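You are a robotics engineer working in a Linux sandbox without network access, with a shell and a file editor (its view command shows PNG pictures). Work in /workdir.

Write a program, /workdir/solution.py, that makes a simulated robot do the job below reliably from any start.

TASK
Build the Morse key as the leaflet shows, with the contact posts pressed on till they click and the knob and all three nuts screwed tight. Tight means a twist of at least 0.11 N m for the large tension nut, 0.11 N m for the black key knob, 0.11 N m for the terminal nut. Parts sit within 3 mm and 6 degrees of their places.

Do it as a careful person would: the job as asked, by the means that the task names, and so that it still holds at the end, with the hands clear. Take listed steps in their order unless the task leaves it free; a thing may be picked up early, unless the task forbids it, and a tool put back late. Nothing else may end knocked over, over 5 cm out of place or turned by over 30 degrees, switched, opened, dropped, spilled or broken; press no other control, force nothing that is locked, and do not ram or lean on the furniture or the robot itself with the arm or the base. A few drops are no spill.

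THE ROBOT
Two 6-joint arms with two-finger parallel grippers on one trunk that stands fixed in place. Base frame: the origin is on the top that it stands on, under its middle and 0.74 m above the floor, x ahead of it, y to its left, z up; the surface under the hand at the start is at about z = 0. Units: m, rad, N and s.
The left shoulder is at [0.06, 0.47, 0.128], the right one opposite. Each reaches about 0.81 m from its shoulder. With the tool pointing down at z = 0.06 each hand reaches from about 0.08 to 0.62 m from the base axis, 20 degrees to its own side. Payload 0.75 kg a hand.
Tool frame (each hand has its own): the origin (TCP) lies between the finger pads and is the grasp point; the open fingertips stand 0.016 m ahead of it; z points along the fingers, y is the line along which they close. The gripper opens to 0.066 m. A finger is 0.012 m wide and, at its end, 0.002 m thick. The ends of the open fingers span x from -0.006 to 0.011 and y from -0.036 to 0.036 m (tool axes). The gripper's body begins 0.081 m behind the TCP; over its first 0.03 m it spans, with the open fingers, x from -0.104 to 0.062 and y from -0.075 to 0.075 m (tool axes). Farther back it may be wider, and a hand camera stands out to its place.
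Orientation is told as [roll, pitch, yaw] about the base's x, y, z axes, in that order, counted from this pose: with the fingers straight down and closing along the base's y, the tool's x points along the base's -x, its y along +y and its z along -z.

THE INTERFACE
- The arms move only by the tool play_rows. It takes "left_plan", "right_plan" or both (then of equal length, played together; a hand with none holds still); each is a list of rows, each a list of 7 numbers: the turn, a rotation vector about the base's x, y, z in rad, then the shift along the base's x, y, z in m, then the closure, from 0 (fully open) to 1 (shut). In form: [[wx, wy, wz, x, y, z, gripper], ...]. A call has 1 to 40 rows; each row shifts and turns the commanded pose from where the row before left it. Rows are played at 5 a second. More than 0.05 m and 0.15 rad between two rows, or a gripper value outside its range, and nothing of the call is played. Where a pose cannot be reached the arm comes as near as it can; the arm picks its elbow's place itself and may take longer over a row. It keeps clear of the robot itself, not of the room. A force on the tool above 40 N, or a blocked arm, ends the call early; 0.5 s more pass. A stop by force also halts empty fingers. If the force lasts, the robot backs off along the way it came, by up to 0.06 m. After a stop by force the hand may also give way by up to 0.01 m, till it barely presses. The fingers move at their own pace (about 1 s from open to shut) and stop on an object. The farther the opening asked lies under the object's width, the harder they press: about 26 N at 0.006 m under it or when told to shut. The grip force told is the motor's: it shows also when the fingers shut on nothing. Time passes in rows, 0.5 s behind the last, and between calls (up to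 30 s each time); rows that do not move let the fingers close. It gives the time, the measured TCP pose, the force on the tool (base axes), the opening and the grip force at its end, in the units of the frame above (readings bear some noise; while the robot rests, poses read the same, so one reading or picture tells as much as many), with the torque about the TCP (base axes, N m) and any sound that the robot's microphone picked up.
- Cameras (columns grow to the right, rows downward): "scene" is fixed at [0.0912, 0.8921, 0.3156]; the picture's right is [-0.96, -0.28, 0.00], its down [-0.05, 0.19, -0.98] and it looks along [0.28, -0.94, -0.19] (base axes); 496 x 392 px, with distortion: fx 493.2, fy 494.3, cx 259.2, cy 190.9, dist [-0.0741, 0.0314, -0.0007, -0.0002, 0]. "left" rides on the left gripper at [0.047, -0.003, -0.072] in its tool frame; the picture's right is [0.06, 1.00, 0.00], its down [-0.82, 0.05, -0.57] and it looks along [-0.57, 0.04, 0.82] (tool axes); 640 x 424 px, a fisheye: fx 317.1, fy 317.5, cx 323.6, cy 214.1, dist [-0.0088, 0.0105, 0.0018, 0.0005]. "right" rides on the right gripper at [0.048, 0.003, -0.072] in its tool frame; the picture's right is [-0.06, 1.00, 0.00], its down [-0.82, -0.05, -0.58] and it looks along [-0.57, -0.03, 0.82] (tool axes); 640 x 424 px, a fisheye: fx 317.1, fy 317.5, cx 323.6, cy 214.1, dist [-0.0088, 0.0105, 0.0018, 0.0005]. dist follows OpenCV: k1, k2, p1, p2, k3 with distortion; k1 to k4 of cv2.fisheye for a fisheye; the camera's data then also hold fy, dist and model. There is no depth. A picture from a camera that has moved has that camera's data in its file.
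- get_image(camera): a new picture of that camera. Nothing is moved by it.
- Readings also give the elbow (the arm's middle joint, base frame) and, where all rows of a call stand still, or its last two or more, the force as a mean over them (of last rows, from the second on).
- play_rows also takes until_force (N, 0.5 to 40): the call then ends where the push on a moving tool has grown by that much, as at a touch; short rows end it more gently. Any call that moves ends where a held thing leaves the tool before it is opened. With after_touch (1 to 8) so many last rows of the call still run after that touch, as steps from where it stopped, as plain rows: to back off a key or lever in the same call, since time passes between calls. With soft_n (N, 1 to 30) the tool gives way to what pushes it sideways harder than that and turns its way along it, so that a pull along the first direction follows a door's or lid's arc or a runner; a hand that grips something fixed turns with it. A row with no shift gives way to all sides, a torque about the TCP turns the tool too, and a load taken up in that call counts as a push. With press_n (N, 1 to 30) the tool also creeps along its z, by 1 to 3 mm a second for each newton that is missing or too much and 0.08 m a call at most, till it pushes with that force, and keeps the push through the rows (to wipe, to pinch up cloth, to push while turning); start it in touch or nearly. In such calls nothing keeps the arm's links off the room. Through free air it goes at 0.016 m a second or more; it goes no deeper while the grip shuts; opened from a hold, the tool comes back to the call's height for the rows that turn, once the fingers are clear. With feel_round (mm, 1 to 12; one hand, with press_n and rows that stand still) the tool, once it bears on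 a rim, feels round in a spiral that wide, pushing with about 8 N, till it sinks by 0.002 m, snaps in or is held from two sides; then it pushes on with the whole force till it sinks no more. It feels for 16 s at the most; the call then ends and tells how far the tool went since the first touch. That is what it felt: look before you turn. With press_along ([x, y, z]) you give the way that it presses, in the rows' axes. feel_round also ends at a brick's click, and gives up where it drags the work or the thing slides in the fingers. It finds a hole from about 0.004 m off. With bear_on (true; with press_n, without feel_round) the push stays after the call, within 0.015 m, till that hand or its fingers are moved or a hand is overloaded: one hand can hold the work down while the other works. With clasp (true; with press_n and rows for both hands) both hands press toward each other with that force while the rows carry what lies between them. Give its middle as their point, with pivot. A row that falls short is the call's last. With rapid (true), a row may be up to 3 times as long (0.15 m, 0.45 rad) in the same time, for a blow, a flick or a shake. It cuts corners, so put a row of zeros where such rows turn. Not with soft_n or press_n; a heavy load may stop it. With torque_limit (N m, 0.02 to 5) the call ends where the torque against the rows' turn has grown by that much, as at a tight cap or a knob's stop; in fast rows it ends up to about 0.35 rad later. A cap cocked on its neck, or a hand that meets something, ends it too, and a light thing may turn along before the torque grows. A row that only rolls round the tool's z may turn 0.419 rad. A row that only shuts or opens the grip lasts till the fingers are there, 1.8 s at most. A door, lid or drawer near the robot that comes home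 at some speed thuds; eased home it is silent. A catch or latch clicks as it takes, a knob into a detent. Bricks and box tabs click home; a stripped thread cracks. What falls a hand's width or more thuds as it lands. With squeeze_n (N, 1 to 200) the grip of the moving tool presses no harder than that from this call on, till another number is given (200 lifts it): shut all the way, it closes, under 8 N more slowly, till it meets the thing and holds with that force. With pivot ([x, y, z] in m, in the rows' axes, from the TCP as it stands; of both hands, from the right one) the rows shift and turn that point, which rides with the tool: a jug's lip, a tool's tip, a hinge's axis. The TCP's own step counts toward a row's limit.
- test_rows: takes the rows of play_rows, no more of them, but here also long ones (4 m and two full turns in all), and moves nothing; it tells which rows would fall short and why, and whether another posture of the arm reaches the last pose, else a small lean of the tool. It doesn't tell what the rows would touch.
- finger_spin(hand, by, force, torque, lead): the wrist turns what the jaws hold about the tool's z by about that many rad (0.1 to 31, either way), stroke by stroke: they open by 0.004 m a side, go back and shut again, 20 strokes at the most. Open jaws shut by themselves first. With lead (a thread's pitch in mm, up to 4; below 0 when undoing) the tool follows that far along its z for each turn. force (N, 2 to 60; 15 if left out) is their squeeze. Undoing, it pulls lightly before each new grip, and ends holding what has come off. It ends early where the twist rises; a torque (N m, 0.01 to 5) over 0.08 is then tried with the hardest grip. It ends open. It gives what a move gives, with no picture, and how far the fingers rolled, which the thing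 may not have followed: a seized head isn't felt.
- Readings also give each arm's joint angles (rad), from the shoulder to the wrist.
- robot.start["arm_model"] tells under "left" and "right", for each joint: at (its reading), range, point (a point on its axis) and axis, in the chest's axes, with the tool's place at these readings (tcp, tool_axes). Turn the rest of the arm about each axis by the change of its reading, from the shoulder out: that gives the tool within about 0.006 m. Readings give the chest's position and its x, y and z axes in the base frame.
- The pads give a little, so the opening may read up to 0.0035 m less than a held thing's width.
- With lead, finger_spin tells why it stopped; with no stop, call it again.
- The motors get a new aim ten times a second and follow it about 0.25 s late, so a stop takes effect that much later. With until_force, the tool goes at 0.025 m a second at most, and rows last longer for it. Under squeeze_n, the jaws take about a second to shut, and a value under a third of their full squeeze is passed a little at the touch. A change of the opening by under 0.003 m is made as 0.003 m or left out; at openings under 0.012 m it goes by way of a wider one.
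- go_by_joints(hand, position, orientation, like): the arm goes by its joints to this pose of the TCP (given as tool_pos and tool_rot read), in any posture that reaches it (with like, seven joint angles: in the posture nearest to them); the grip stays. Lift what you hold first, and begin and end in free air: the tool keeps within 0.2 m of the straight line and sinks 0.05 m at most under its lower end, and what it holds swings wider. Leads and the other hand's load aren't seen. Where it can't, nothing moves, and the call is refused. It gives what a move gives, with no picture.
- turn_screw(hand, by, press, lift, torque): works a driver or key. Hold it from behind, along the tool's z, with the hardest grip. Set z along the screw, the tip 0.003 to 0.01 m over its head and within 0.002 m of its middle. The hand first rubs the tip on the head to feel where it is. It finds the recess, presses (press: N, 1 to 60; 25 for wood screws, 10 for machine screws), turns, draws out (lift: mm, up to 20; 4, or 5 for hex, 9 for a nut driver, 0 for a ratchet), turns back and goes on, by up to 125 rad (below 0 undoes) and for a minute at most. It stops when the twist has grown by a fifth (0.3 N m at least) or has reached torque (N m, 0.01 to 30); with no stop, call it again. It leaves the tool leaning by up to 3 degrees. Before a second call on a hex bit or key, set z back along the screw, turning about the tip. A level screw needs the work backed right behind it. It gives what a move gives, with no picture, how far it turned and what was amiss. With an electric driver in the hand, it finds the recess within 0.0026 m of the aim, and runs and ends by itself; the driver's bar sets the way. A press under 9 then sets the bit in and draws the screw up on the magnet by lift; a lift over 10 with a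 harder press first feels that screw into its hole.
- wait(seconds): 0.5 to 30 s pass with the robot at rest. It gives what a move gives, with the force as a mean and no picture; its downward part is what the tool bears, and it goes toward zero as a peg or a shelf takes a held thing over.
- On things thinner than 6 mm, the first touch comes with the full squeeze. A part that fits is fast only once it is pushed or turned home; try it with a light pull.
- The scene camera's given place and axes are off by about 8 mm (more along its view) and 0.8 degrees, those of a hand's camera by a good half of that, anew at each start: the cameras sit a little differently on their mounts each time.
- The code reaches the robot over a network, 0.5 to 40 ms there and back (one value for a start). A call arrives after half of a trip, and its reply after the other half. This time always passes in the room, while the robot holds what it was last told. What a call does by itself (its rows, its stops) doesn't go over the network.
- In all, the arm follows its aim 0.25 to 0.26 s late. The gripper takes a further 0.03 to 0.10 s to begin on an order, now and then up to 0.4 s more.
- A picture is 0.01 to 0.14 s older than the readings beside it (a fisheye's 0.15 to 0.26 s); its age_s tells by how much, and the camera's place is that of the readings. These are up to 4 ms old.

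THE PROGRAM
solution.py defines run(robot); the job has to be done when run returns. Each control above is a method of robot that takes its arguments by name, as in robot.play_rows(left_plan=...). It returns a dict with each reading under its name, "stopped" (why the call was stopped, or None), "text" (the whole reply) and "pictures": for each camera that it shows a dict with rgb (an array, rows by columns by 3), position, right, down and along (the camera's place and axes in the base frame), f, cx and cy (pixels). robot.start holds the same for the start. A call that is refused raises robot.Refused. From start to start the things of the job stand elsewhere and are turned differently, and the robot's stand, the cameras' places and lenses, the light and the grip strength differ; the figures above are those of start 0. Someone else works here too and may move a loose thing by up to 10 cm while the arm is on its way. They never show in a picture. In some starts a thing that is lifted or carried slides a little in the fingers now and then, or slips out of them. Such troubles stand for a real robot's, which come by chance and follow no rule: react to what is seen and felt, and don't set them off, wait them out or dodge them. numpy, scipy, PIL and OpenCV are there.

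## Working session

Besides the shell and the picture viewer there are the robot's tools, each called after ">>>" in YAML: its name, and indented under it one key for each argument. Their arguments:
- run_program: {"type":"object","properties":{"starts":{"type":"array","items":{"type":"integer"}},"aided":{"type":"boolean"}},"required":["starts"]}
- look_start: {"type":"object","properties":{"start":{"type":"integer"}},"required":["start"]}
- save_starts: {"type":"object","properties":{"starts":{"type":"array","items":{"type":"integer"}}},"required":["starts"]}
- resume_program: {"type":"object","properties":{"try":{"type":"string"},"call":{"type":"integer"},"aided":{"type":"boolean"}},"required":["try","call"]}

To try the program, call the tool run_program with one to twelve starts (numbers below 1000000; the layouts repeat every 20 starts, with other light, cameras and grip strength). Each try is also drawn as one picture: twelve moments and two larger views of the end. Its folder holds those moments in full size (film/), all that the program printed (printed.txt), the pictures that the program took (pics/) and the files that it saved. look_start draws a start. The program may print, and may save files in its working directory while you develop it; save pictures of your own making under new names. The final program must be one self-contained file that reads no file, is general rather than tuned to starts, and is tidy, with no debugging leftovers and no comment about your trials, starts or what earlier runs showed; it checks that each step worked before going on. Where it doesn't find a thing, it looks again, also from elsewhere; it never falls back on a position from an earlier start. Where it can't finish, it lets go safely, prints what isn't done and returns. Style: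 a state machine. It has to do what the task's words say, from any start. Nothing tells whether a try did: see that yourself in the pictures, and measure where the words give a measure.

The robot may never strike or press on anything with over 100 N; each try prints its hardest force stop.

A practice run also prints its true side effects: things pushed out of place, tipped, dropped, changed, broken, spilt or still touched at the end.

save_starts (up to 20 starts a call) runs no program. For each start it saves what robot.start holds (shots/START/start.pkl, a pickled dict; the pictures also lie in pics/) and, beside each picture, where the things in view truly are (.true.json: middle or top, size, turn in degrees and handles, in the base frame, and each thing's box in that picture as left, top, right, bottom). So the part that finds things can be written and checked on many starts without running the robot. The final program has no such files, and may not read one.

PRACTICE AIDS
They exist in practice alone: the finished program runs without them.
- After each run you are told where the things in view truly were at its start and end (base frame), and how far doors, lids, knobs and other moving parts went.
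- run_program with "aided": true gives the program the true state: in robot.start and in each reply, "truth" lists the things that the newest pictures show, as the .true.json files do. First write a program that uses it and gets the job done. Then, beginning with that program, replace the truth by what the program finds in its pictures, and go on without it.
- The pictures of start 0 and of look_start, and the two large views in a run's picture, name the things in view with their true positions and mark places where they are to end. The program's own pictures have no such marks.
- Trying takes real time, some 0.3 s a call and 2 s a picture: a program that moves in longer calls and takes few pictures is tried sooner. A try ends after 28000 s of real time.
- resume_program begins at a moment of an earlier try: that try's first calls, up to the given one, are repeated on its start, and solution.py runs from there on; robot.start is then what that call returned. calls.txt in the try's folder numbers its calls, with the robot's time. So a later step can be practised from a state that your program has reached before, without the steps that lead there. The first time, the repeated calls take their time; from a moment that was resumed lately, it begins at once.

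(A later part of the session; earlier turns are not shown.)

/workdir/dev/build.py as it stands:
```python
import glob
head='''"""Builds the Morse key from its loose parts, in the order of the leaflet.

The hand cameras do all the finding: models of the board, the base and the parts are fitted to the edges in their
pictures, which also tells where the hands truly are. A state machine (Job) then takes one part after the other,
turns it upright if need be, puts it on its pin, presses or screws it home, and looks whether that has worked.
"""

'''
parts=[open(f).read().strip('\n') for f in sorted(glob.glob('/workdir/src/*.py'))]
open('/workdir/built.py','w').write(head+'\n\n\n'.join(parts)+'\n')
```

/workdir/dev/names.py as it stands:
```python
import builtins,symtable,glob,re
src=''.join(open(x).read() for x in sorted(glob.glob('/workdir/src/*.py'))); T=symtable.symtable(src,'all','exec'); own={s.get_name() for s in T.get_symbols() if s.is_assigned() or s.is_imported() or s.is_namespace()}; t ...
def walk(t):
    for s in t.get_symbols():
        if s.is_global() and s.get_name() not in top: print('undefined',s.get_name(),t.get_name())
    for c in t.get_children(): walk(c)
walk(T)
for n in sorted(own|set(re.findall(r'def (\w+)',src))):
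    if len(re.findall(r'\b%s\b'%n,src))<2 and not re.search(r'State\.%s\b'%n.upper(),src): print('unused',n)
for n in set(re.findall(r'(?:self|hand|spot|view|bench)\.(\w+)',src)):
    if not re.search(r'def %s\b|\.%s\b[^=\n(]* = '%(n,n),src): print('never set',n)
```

```bash
cd /workdir; for n in 178 161 172 158 153 169; do echo "== $n"; grep -v "^   #" runs/044_start$n/trace.txt | sed -n '/PLACE/,$p' | cut -c1-330 | grep -v "settle\|dip\|push\|stir"; done
```

```text
== 178
   PLACE cost 0.2 [-223.9 161.4 5.8] t90 d8
   SETBACK the coil spring was not found
SURVEY spring call 61 sim 135 real 413 cpu 58
   stock 1 lever 0.90 [-45 -149]; cradle 1.14 [37 -92]; plate 1.17 [61 -239]; knob 0.94 [-5 -198]; tnut 1.15 [76 -294]; post 0.86 [133 150]; post 0.74 [124 100]; nut 1.03 [-131 54]; green 1.13 [-1 224]; red 1.19 [-136 -63]; bush 0.99 [45 244]; nut 0.83 [-164 227]; spring 0.42 [-224 163]
INSPECT spring call 102 sim 189 real 650 cpu 107
   review True spring 0.65 [-222.9 165.2 5.7] t90 d12 true [-223 163 6] t90 y97
PLAN spring call 106 sim 228 real 698 cpu 109
   plan Lstand 13.8(0,-29>59)@-112,150
PICK spring call 106 sim 228 real 698 cpu 109
   confirm 0.66 [-223.9 163.6 5.6] t90 d7 by [-1.2 -0.8 -0.1] true [-223 163 6] t90 y97
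   grip 10.2 33.6
CARRY spring call 113 sim 240 real 714 cpu 110
   held 0.66 [1.1 3.1 -2.1 0.0 0.2 1.1] gap 10.2 [-111.9 150.2 31.6] t4 d77 true [-112 149 33] t179 y152
halt done 0 SET_DOWN sim 245 real 727 cpu 110 mem 225
== 161
   PLACE cost 0.1 [-236.3 19.1 7.1] t90 d45
   SETBACK the contact post was not found
SURVEY post call 52 sim 104 real 308 cpu 46
   stock 1 lever 1.04 [69 -291]; cradle 1.12 [121 206]; plate 1.15 [62 -240]; knob 0.97 [-29 -239]; tnut 1.17 [-28 -115]; nut 1.04 [-101 258]; nut 0.80 [-126 34]; green 1.21 [78 283]; post 0.83 [152 86]; spring 0.97 [-24 -166]; red 1.15 [-120 -211]; bush 0.75 [-154 -39]; post 0.53 [-237 19]
INSPECT post call 93 sim 158 real 483 cpu 90
   review True spring 0.60 post 0.58 nut 0.55 bush 0.51 [-235.7 19.8 5.8] t90 d47 true [-23 -166 20] t0 y11
PLAN post call 97 sim 198 real 550 cpu 91
   plan Rstand 10.1(0,-36>54)@-112,-60
PICK post call 97 sim 198 real 551 cpu 92
   confirm 0.62 [-237.0 19.0 7.2] t90 d44 by [-1.0 -0.8 0.1] true [-236 20 7] t90 y134
   grip 13.0 33.2
CARRY post call 110 sim 220 real 596 cpu 92
   held 0.78 [-0.4 1.0 0.5 -0.1 -0.0 -0.4] gap 12.9 [-112.2 -61.4 28.6] t2 d-22 true [-114 -62 27] t1 y174
halt done 0 SET_DOWN sim 226 real 613 cpu 92 mem 225
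== 172
   PLACE cost 0.0 [-200.0 50.0 16.7] t0 d-67
INSPECT cradle call 55 sim 116 real 339 cpu 43
   review False cradle 0.61 tnut 0.48 lever 0.36
   SETBACK the brass bearing cradle was not found
SURVEY cradle call 59 sim 126 real 373 cpu 45
   stock 1 lever 1.05 [-3 -174]; cradle 1.14 [-199 47]; plate 1.18 [61 -239]; tnut 1.22 [137 -246]; knob 0.67 [172 -316]; post 0.88 [77 75]; nut 1.01 [-82 196]; post 0.74 [37 112]; red 1.20 [-99 -145]; nut 1.00 [-136 189]; green 0.95 [52 313]; bush 1.08 [-49 206]; spring 0.67 [-35 333]
INSPECT cradle call 102 sim 186 real 605 cpu 83
   review True cradle 1.14 tnut 0.48 [-200.0 47.0 16.5] t0 d-67 true [-200 47 17] t0 y23
PLAN cradle call 106 sim 226 real 664 cpu 85
   plan Lfit 0.9(0,5>6)
PICK cradle call 106 sim 226 real 664 cpu 85
   confirm 1.14 [-199.8 47.1 16.5] t0 d-67 by [0.2 0.1 -0.0] true [-200 47 17] t0 y23
   grip 29.7 27.1
CARRY cradle call 116 sim 243 real 689 cpu 85
   held 0.62 [0.0 -0.1 -0.1 0.1 0.1 0.1] gap 29.7 [13.2 -1.5 67.6] t0 d-0 true [13 -3 68] t0 y90
halt done 0 INSERT sim 247 real 699 cpu 85 mem 228
== 158
   PLACE cost inf [-220.3 -157.9 3.9] t0 d-166
   !!49 left hand out of reach, approached as far as the arm can: row 3 (row 3: the arm would meet the robot's body; short by 0.026 m and 0.07 rad)
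   SETBACK the white bush was not found
SURVEY bush call 55 sim 118 real 330 cpu 51
   stock 1 lever 0.88 [-46 -149]; cradle 1.14 [37 -92]; plate 1.19 [62 -240]; knob 0.97 [-6 -199]; tnut 1.16 [76 -295]; post 0.87 [133 148]; post 0.71 [124 98]; nut 0.96 [-131 53]; green 1.16 [-1 224]; bush 1.06 [-229 41]; red 1.20 [-136 -63]; nut 0.80 [-164 227]; spring 0.66 [-159 108]
INSPECT bush call 96 sim 171 real 555 cpu 105
   review True bush 1.09 post 0.62 spring 0.50 [-226.3 40.9 3.8] t0 d-151 true [-229 42 4] t0 y-126
PLAN bush call 100 sim 210 real 600 cpu 107
   plan Rfit 0.4(0,0>0)
PICK bush call 100 sim 210 real 601 cpu 108
   confirm 1.00 [-227.0 41.4 3.7] t0 d-163 by [-0.7 0.6 -0.1] true [-229 42 4] t0 y-126
   grip 15.0 27.8
CARRY bush call 107 sim 223 real 620 cpu 108
   held 0.63 [0.3 0.7 -0.0 -0.4 0.1 0.1] gap 15.0 [-12.7 0.4 91.4] t1 d71 true [-13 3 91] t0 y-73
halt done 0 INSERT sim 226 real 627 cpu 108 mem 224
== 153
   PLACE cost inf [30.0 -390.0 16.6] t0 d-101
   !!42 stopped in row 20 (left hand): the force on the tool passed its limit at 40 N (the readings are from after the stop); the commanded pose is now the measured one
   !!45 stopped in row 5 (left hand): the force on the tool passed its limit at 40 N (the readings are from after the stop); the commanded pose is now the measured one
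INSPECT cradle call 51 sim 122 real 393 cpu 42
   review False cradle 0.56 lever 0.44
   SETBACK the brass bearing cradle was not found
SURVEY cradle call 55 sim 133 real 420 cpu 44
   stock 1 lever 1.05 [-33 -143]; cradle 0.85 [-103 -31]; plate 1.19 [62 -240]; knob 0.91 [133 -262]; tnut 1.20 [-37 -261]; post 0.75 [48 -74]; nut 1.03 [-101 62]; spring 0.96 [-28 -80]; red 1.14 [-150 -102]; green 1.21 [-115 164]; bush 1.12 [-5 248]; nut 0.84 [-127 17]; cradle 0.38 [69 38]; cradle 0.68 [41 -20]; post 0.80 [156 
INSPECT cradle call 94 sim 190 real 644 cpu 114
   review True cradle 0.92 [-96.8 -36.1 26.5] t0 d83 true [-97 -36 27] t0 y-7
PLAN cradle call 98 sim 229 real 687 cpu 118
   plan Lfit 34.0(0,6>6)
PICK cradle call 98 sim 229 real 687 cpu 118
   confirm 1.13 [-96.8 -34.8 26.6] t0 d82 by [-0.0 1.3 0.0] true [-97 -36 27] t0 y-7
   grip 29.7 33.1
CARRY cradle call 109 sim 249 real 720 cpu 118
   held 0.62 [-0.2 0.1 -0.1 0.4 0.1 1.4] gap 29.7 [14.1 0.5 67.0] t1 d0 true [14 0 66] t1 y-90
halt done 0 INSERT sim 254 real 734 cpu 118 mem 223
== 169
   PLACE cost 0.0 [0.0 -400.0 7.1] t90 d-28
   SETBACK the contact post was not found
SURVEY post call 58 sim 130 real 410 cpu 67
   stock 1 lever 1.02 [-6 -131]; cradle 1.11 [63 215]; plate 1.17 [61 -239]; knob 0.91 [82 -289]; tnut 1.18 [-126 -7]; post 0.84 [78 156]; nut 1.05 [123 248]; nut 1.02 [-131 102]; red 1.19 [-123 -150]; bush 1.11 [75 317]; spring 0.98 [-19 131]; green 1.18 [-132 222]; post 0.45 [-2 -397]
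INSPECT post call 101 sim 185 real 650 cpu 121
   review True post 0.86 spring 0.70 nut 0.65 bush 0.49 [77.7 155.3 17.0] t90 d-103 true [77 155 17] t91 y165
PLAN post call 106 sim 230 real 703 cpu 123
   plan Rstand 11.4(0,-36>54)@-56,90
PICK post call 106 sim 230 real 704 cpu 123
   confirm 0.90 [77.6 155.5 17.0] t90 d-105 by [0.2 0.1 0.0] true [77 155 17] t91 y165
   grip 12.9 32.9
CARRY post call 113 sim 240 real 721 cpu 123
   held 0.80 [-0.0 2.0 0.0 -0.4 0.0 -0.2] gap 12.9 [-57.3 90.6 32.6] t3 d-8 true [-58 94 36] t2 y-37
halt done 0 SET_DOWN sim 246 real 733 cpu 123 mem 226
```

```bash
cd /workdir; head -12 runs/044_start178/trace.txt | cut -c1-200; head -5 runs/043_start178/trace.txt | cut -c1-200; grep -l "board was not found" runs/*/printed.txt | wc -l; ls -d runs/* | wc -l; grep -n "def register" -A42 src/g_scene.py; grep -n "def locate_board" -A32 src/g_scene.py
```

```text
LOCATE spring call 0 sim 0 real 0 cpu 0
   #4 reg False [0.0 0.0 0.0 0.0 0.0 0.0] base [0.0 0.0 0.0]
   #4 reg True [0.8 -1.5 -2.4 -13.5 -14.9 -1.8] base [0.3 -1.3 0.1]
   SETBACK the coil spring has no place, as the board was not found
LOCATE spring call 4 sim 5 real 19 cpu 1
   #8 reg True [3.0 -0.8 3.6 -6.4 -15.0 -1.9] base [1.5 -2.3 0.1]
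   #8 reg True [1.4 -1.0 0.2 -12.7 -3.3 0.4] base [0.9 -1.6 -0.0]
SURVEY spring call 8 sim 9 real 32 cpu 1
   stock 1 lever 0.93 [-45 -149]; cradle 1.15 [36 -93]; plate 1.18 [62 -242]; knob 0.94 [-5 -203]; tnut 1.17 [77 -296]; post 0.86 [134 150]; post 0.78 [124 99]; nut 0.96 [-133 55]; bush 1.10 [45 244];
INSPECT spring call 34 sim 44 real 256 cpu 52
   #36 reg True [0.5 -0.1 0.1 -1.9 1.6 1.2] base [0.2 -0.5 0.0]
   #38 reg True [-0.0 0.1 0.2 -0.8 -0.1 2.9] base [0.2 -0.6 0.0]
LOCATE spring call 0 sim 0 real 0 cpu 1
   #4 reg True [3.4 -0.2 -1.0 27.6 -8.9 -0.8] base [0.7 -3.2 0.1]
   #4 reg True [1.0 -1.5 -0.8 -27.1 -1.0 -2.1] base [0.4 -2.5 0.1]
SURVEY spring call 4 sim 5 real 10 cpu 1
   travel short left [0.8 1.0 0.2 -7.7 8.6 -17.5]
1
210
36:def register(view, screens=()):
37-    """Measure the poses of hand and base from a picture; screens are shapes that may hide the edges."""
38-    hand, calibration = view.hand, view.hand.calibration
39-    H = calibration.expect(hand, view.q)
40-    expected = H @ calibration.cover @ H.T
41-    tool, base = calibration.tool(hand, view.q), calibration.numbers[BASE_PLACE].copy()
42-    variance = np.diag(expected)
43-    doubt = math.sqrt(variance[3:8].sum()) / max(0.08, (tool @ hand.mount)[2, 3]) + math.sqrt(variance[:3].sum())
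44-    spans = [span for span in (70, 30, 12) if span < 5 * doubt * view.focal[0]] + [6, 3]
45-
46-    def place(x):
47-        local = inverse(moved(tool, x[:6]) @ hand.mount)
48-        return [local] + [local @ flat_pose(base + x[6:])] * 2
49-
50-    def probe(poses, span):
51-        hiding = [(shape, poses[0] @ T) for shape, T in screens]
52-        pins = np.full(len(FITTINGS.edges), span < 15)
53-        return [Probes(view, BOARD, poses[0], span, greener_outside, hiding + [(BASE, poses[1]), (FIXTURES, poses[0])]),
54-                Probes(view, BASE, poses[1], span, darker_inside, hiding + [(FITTINGS, poses[1])]),
55-                Probes(view, FITTINGS, poses[1], span, brighter_inside, hiding, pins)]
56-
57-    def attempt(spans):
58-        step, cover, support = adjust(probe, place, np.zeros(9), expected, spans)
59-        support = np.concatenate(support)
60-        return support.mean() if len(support) > 20 else 0.0, step, cover
61-
62-    # A wide search can be drawn into the base's shadow, so a narrow one is tried as well.
63-    trials = [attempt(spans)] + ([attempt(spans[-3:])] if len(spans) > 3 else [])
64-    support, step, cover = max(trials, key=lambda trial: trial[0])
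65-    sound = support > 0.4
66-    if sound:
67-        calibration.learn(H, step, cover)
68-    view.camera = calibration.tool(hand, view.q) @ hand.mount
69-    return sound
6:def locate_board(views):
7-    """The board's x, y and turn in the frame of the cameras' poses."""
8-    cell, half = 0.005, 130
9-    axis = (np.arange(2 * half + 1) - half) * cell
10-    x, y = np.meshgrid(axis, axis, indexing="ij")
11-    green, dark = np.zeros(x.shape, np.float32), np.zeros(x.shape, np.float32)
12-    for view in views:
13-        pixels = view.project(np.stack([x + 0.35, y, np.full(x.shape, 0.015)], -1))
14-        shown = view.shows(pixels) & (np.abs(x) < 0.25)
15-        colour = view.sample(view.rgb, pixels) + 4.0
16-        hue, light = np.log(colour[..., 1] / colour[..., 0]), np.log(colour.mean(-1))
17-        if shown.sum() > 200:
18-            green += shown * np.clip((hue - np.mean(np.percentile(hue[shown], (20, 90)))) / 0.08, -1, 1)
19-            dark += shown * np.clip((np.median(light[shown]) - light) / 0.4, 0, 1)
20-    best = (-np.inf, None)
21-    x, y = x[50:-50, 50:-50], y[50:-50, 50:-50]
22-    for angle in np.arange(-20, 21, 4) * DEG:
23-        along = np.abs(x * math.cos(angle) + y * math.sin(angle))
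24-        across = np.abs(y * math.cos(angle) - x * math.sin(angle))
25-        on_board = np.maximum(along - BOARD_HALF[0], across - BOARD_HALF[1])
26-        on_base = np.maximum(along - BASE_HALF[0], across - BASE_HALF[1])
27-        edge = np.sign(on_board) * (np.abs(on_board) < 0.04)
28-        spot = 3.0 * (on_base < 0) - 1.5 * ((on_base > 0) & (on_base < 0.04))
29-        score = sum(cv2.matchTemplate(image, pattern.astype(np.float32), cv2.TM_CCORR)
30-                    for image, pattern in ((green, edge), (dark, spot)))
31-        i, j = np.unravel_index(score.argmax(), score.shape)
32-        best = max(best, (score[i, j], (0.35 + (i - 50) * cell, (j - 50) * cell, angle)))
33-    return best[1]
34-
35-
36-def register(view, screens=()):
37-    """Measure the poses of hand and base from a picture; screens are shapes that may hide the edges."""
38-    hand, calibration = view.hand, view.hand.calibration
```

```bash
cd /workdir; python dev/build.py; python dev/names.py; awk 'length>120' built.py; cp built.py solution.py; cp built.py tmp/solution_045.py; cp -r src tmp/src_045; wc solution.py; head -12 solution.py; diff tmp/solution_037.py solution.py | grep '^[<>]' | cut -c1-140 | head -190
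```

```text
unused run
never set SIZE
never set CORNER
  2347  14421 118329 solution.py
"""Builds the Morse key from its loose parts, in the order of the leaflet.

The hand cameras do all the finding: models of the board, the base and the parts are fitted to the edges in their
pictures, which also tells where the hands truly are. A state machine (Job) then takes one part after the other,
turns it upright if need be, puts it on its pin, presses or screws it home, and looks whether that has worked.
"""

import collections
import enum
import itertools
import math
import re
< TRUNK = Shape([Solid(circle(80, 0 * Z, count=12), circle(80, 600 * Z, count=12), 20)])
< SHOULDER = Shape([Solid(circle(105, 0 * Z, count=12), circle(105, 300 * Z, count=12), 20)])
> TRUNK = Shape([Solid(circle(64, 0 * Z, count=12), circle(45, 600 * Z - 150 * X, count=12), 20)])
> SHOULDER = Shape([Solid(circle(radius, 0 * Z, count=12), circle(radius, height * Z, count=12), 20)
>                   for radius, height in ((120, 20), (105, 300))])
> ON_SEAT = np.array([1.5 * DEG, 1.5 * DEG, 2 * DEG, 0.7 * MM, 0.7 * MM, 1.5 * MM])
> def fit_on_pin(view, kind, T, screens):
>     """The score and pose of a part expected at T; edges count for less where they do not bound the part's paint."""
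>     found, poses, support = fit_part([view], kind, T, ON_SEAT, (7, 3), screens)
>     inside = ndimage.minimum_filter(covered(view, [(kind.shape, poses[0])], 0), 5) & (view.free > 0)
>     painted = view.paints[kind.paint][inside].sum() / (255 * inside.sum() + 1)
>     return support * np.interp(painted, (0.1, 0.65), (0.5, 1)), found
> 
> 
> CRAMPED = 15
<         return lacking + (needed > 0) * (15 + needed / MM)
>         return lacking + (needed > 0) * (CRAMPED + needed / MM)
<         self.spots, self.fitted, self.clutter = [], [], []
>         self.spots, self.unclear, self.fitted, self.clutter = [], [], [], []
<         shoulders = [self.calibration.robot() @ pose(hand.arm.shoulder * (1, 1, 0)) for hand in self.hands]
<         return [(LEAFLET, self.leaflet), (LABEL, np.eye(4))] + [(SHOULDER, T) for T in shoulders]
>         robot = self.calibration.robot()
>         shoulders = [(SHOULDER, robot @ pose(hand.arm.shoulder * (1, 1, 0))) for hand in self.hands]
>         return [(LEAFLET, self.leaflet), (LABEL, np.eye(4)), (TRUNK, robot)] + shoulders
<         self.room = Terrain(still + self.surroundings() + [(TRUNK, self.calibration.robot())])
>         self.room = Terrain(still + self.surroundings())
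>     def lever_aside(self):
>         """How far the lever's play has taken its stud to one side."""
>         return abs(apply(self.lever_play, np.r_[KEY_STUD, 0] * MM)[1])
> 
>         self.unclear = [other for other in self.unclear if other is not spot]
<             self.spots = [other for other in self.spots if other is spot or norm(other.centre - spot.centre) > 0.008]
>             self.spots = [spot] + [other for other in self.spots if norm(other.centre - spot.centre) > 0.008]
<         self.spots, self.clutter = [], []
>         self.spots, self.unclear, self.clutter = [], [], []
<             elif all(likely) and not self.on_lever(spot) and spot.judge(views, likely, ground, LEAST_SCORE):
<                 self.spots.append(spot)
>             elif all(likely) and not self.on_lever(spot):
>                 if spot.judge(views, likely, ground, LEAST_SCORE):
>                     self.spots.append(spot)
>                 elif not self.on_base(spot.centre):
>                     self.unclear.append(spot)
>     def leftover(self, taken):
>         """Something of the stray part's paint that counts as no part so far and was not seen from close by, or None."""
>         spots = [spot for spot in self.spots + self.unclear if not spot.inspected and spot not in taken]
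>         return next((spot for spot in spots if self.stray and spot.paint == self.stray.paint), None)
> 
> OUTSKIRTS = [(x, y, 0, OPEN) for x, y in ((0.1, 0.35), (-0.02, 0.35), (-0.14, 0.35), (-0.22, 0.22), (-0.22, 0.06))]
< ON_SEAT = np.array([1.5 * DEG, 1.5 * DEG, 2 * DEG, 0.7 * MM, 0.7 * MM, 1.5 * MM])
> WELL_CENTRED, IN_PLACE, MOST_NUDGES = {PLATE: 1.1 * MM, KNOB: 2.2 * MM}, 3 * MM, 3
<     (LOCATE, SURVEY, CHOOSE, INSPECT, PLAN, PICK, CARRY, SET_DOWN, INSERT, CHECK, PRESS, APPROACH, SCREW, TIGHTEN,
<      FINISH, RECOVER, GIVE_UP, END) = range(18)
>     (LOCATE, SURVEY, SEARCH, CHOOSE, INSPECT, PLAN, PICK, CARRY, SET_DOWN, INSERT, CHECK, PRESS, CENTRE, APPROACH,
>      SCREW, TIGHTEN, FINISH, RECOVER, GIVE_UP, END) = range(20)
<         self.setbacks = self.setbacks_at_survey = self.passes = self.misses = self.doubts = 0
>         self.setbacks = self.setbacks_at_survey = self.passes = self.misses = self.doubts = self.nudges = 0
<         """Look over the whole table and take stock of the loose parts."""
>         """Look over the board, from the second time on also far round it, and take stock of the loose parts."""
<             for x, y, yaw, gap in SURVEY:
<                 hand.aim_gap(gap)
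<                 travel(hand, pose((x + dx, side * (y + dy), height), tool_axes(side * yaw)), terrain)
<                 views.append(hand.picture())
>             for x, y, yaw, gap in SURVEY + OUTSKIRTS * (self.surveys > 0):
>                 tool = pose((x + dx, side * (y + dy), height), tool_axes(side * yaw))
>                 if terrain.crowding(tool[None], *hand_points(gap)) < CRAMPED:
>                     hand.aim_gap(gap)
>                     travel(hand, tool, terrain)
>                     views.append(hand.picture())
>     def search(self):
>         """A dropped part may lie anywhere, and it may also have fallen onto its pin."""
>         self.survey()
>         self.height = self.step.thread
>         return State.CHECK
> 
<         found = [spot for spot in self.bench.assign(self.wanted()) if spot and spot.kind is self.kind]
<         self.spot = max(found, key=lambda spot: (spot.inspected, spot.fits[self.kind][0]), default=None)
>         taken = self.bench.assign(self.wanted())
>         self.spot = max((spot for spot in taken if spot and spot.kind is self.kind),
>                         key=lambda spot: (spot.inspected, spot.fits[self.kind][0]), default=self.bench.leftover(taken))
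<             return self.setback("slipped from the fingers", State.SURVEY)
>             return self.setback("slipped from the fingers", State.SEARCH)
<         """The edges' support and the pose of the part on its pin, from one picture taken aslant."""
>         """The score and pose of the part on its pin, from one picture taken aslant."""
<         trials = [fit_part([view], kind, start, ON_SEAT, (7, 3), self.bench.mounted()) for start in starts]
<         part, _, support = max(trials, key=lambda trial: trial[2] + 0.08 * (trial is trials[0]))
<         return support, part
>         trials = [fit_on_pin(view, kind, start, self.bench.mounted()) for start in starts]
>         return max(trials, key=lambda trial: trial[0] + 0.08 * (trial is trials[0]))
<         support, part = self.sight(0.9 * self.setbacks * (kind is not LEVER))
<         if support < 0.5 or abs(part[2, 3] - self.on_pin()[2, 3]) > 2 * MM:
<             support, part = max((support, part), self.sight(2.2), key=lambda sighting: sighting[0])
<         if support < 0.4:
>         score, part = self.sight(0.9 * self.setbacks * (kind is not LEVER))
>         if score < 0.5 or abs(part[2, 3] - self.on_pin()[2, 3]) > 2 * MM:
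>             score, part = max((score, part), self.sight(2.2), key=lambda sighting: sighting[0])
>         if score < 0.42:
>         if kind in WELL_CENTRED and self.bench.lever_aside() > WELL_CENTRED[kind] and self.nudges < MOST_NUDGES:
>             return State.CENTRE
>         if kind is KNOB and self.bench.lever_aside() > IN_PLACE:
>             return self.setback("stays off its place", State.CENTRE)
> 
>     def centre(self):
>         """Take out the lever's play: the fingers shut on plate or knob from left and right of where it ought to be."""
>         kind, base = self.kind, self.calibration.base
>         grips = np.array([self.step.place @ hold_at(Z * kind.heights[0], 0, yaw) for yaw in (0, math.pi)])
>         hand = self.use(min(self.hands, key=lambda hand: hand.strain(base() @ grips).min() + (hand is not self.hand)))
>         grip = grips[hand.strain(base() @ grips).argmin()]
>         hand.aim_gap(kind.width + ROOMY)
>         travel(hand, shifted(base() @ grip, Z * 0.016), self.bench.terrain())
>         self.bench.study(hand.picture(), [(kind.shape, self.on_pin())])
>         if hand.settle(base() @ grip, PADS, across=0.4 * MM, height=1.2 * MM) < 2 * MM:
>             hand.grip(0)
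>         self.calibration.doubt_base()
>         self.release()
>         hand.back_off(0.025)
>         self.nudges += 1
>         return State.CHECK
```

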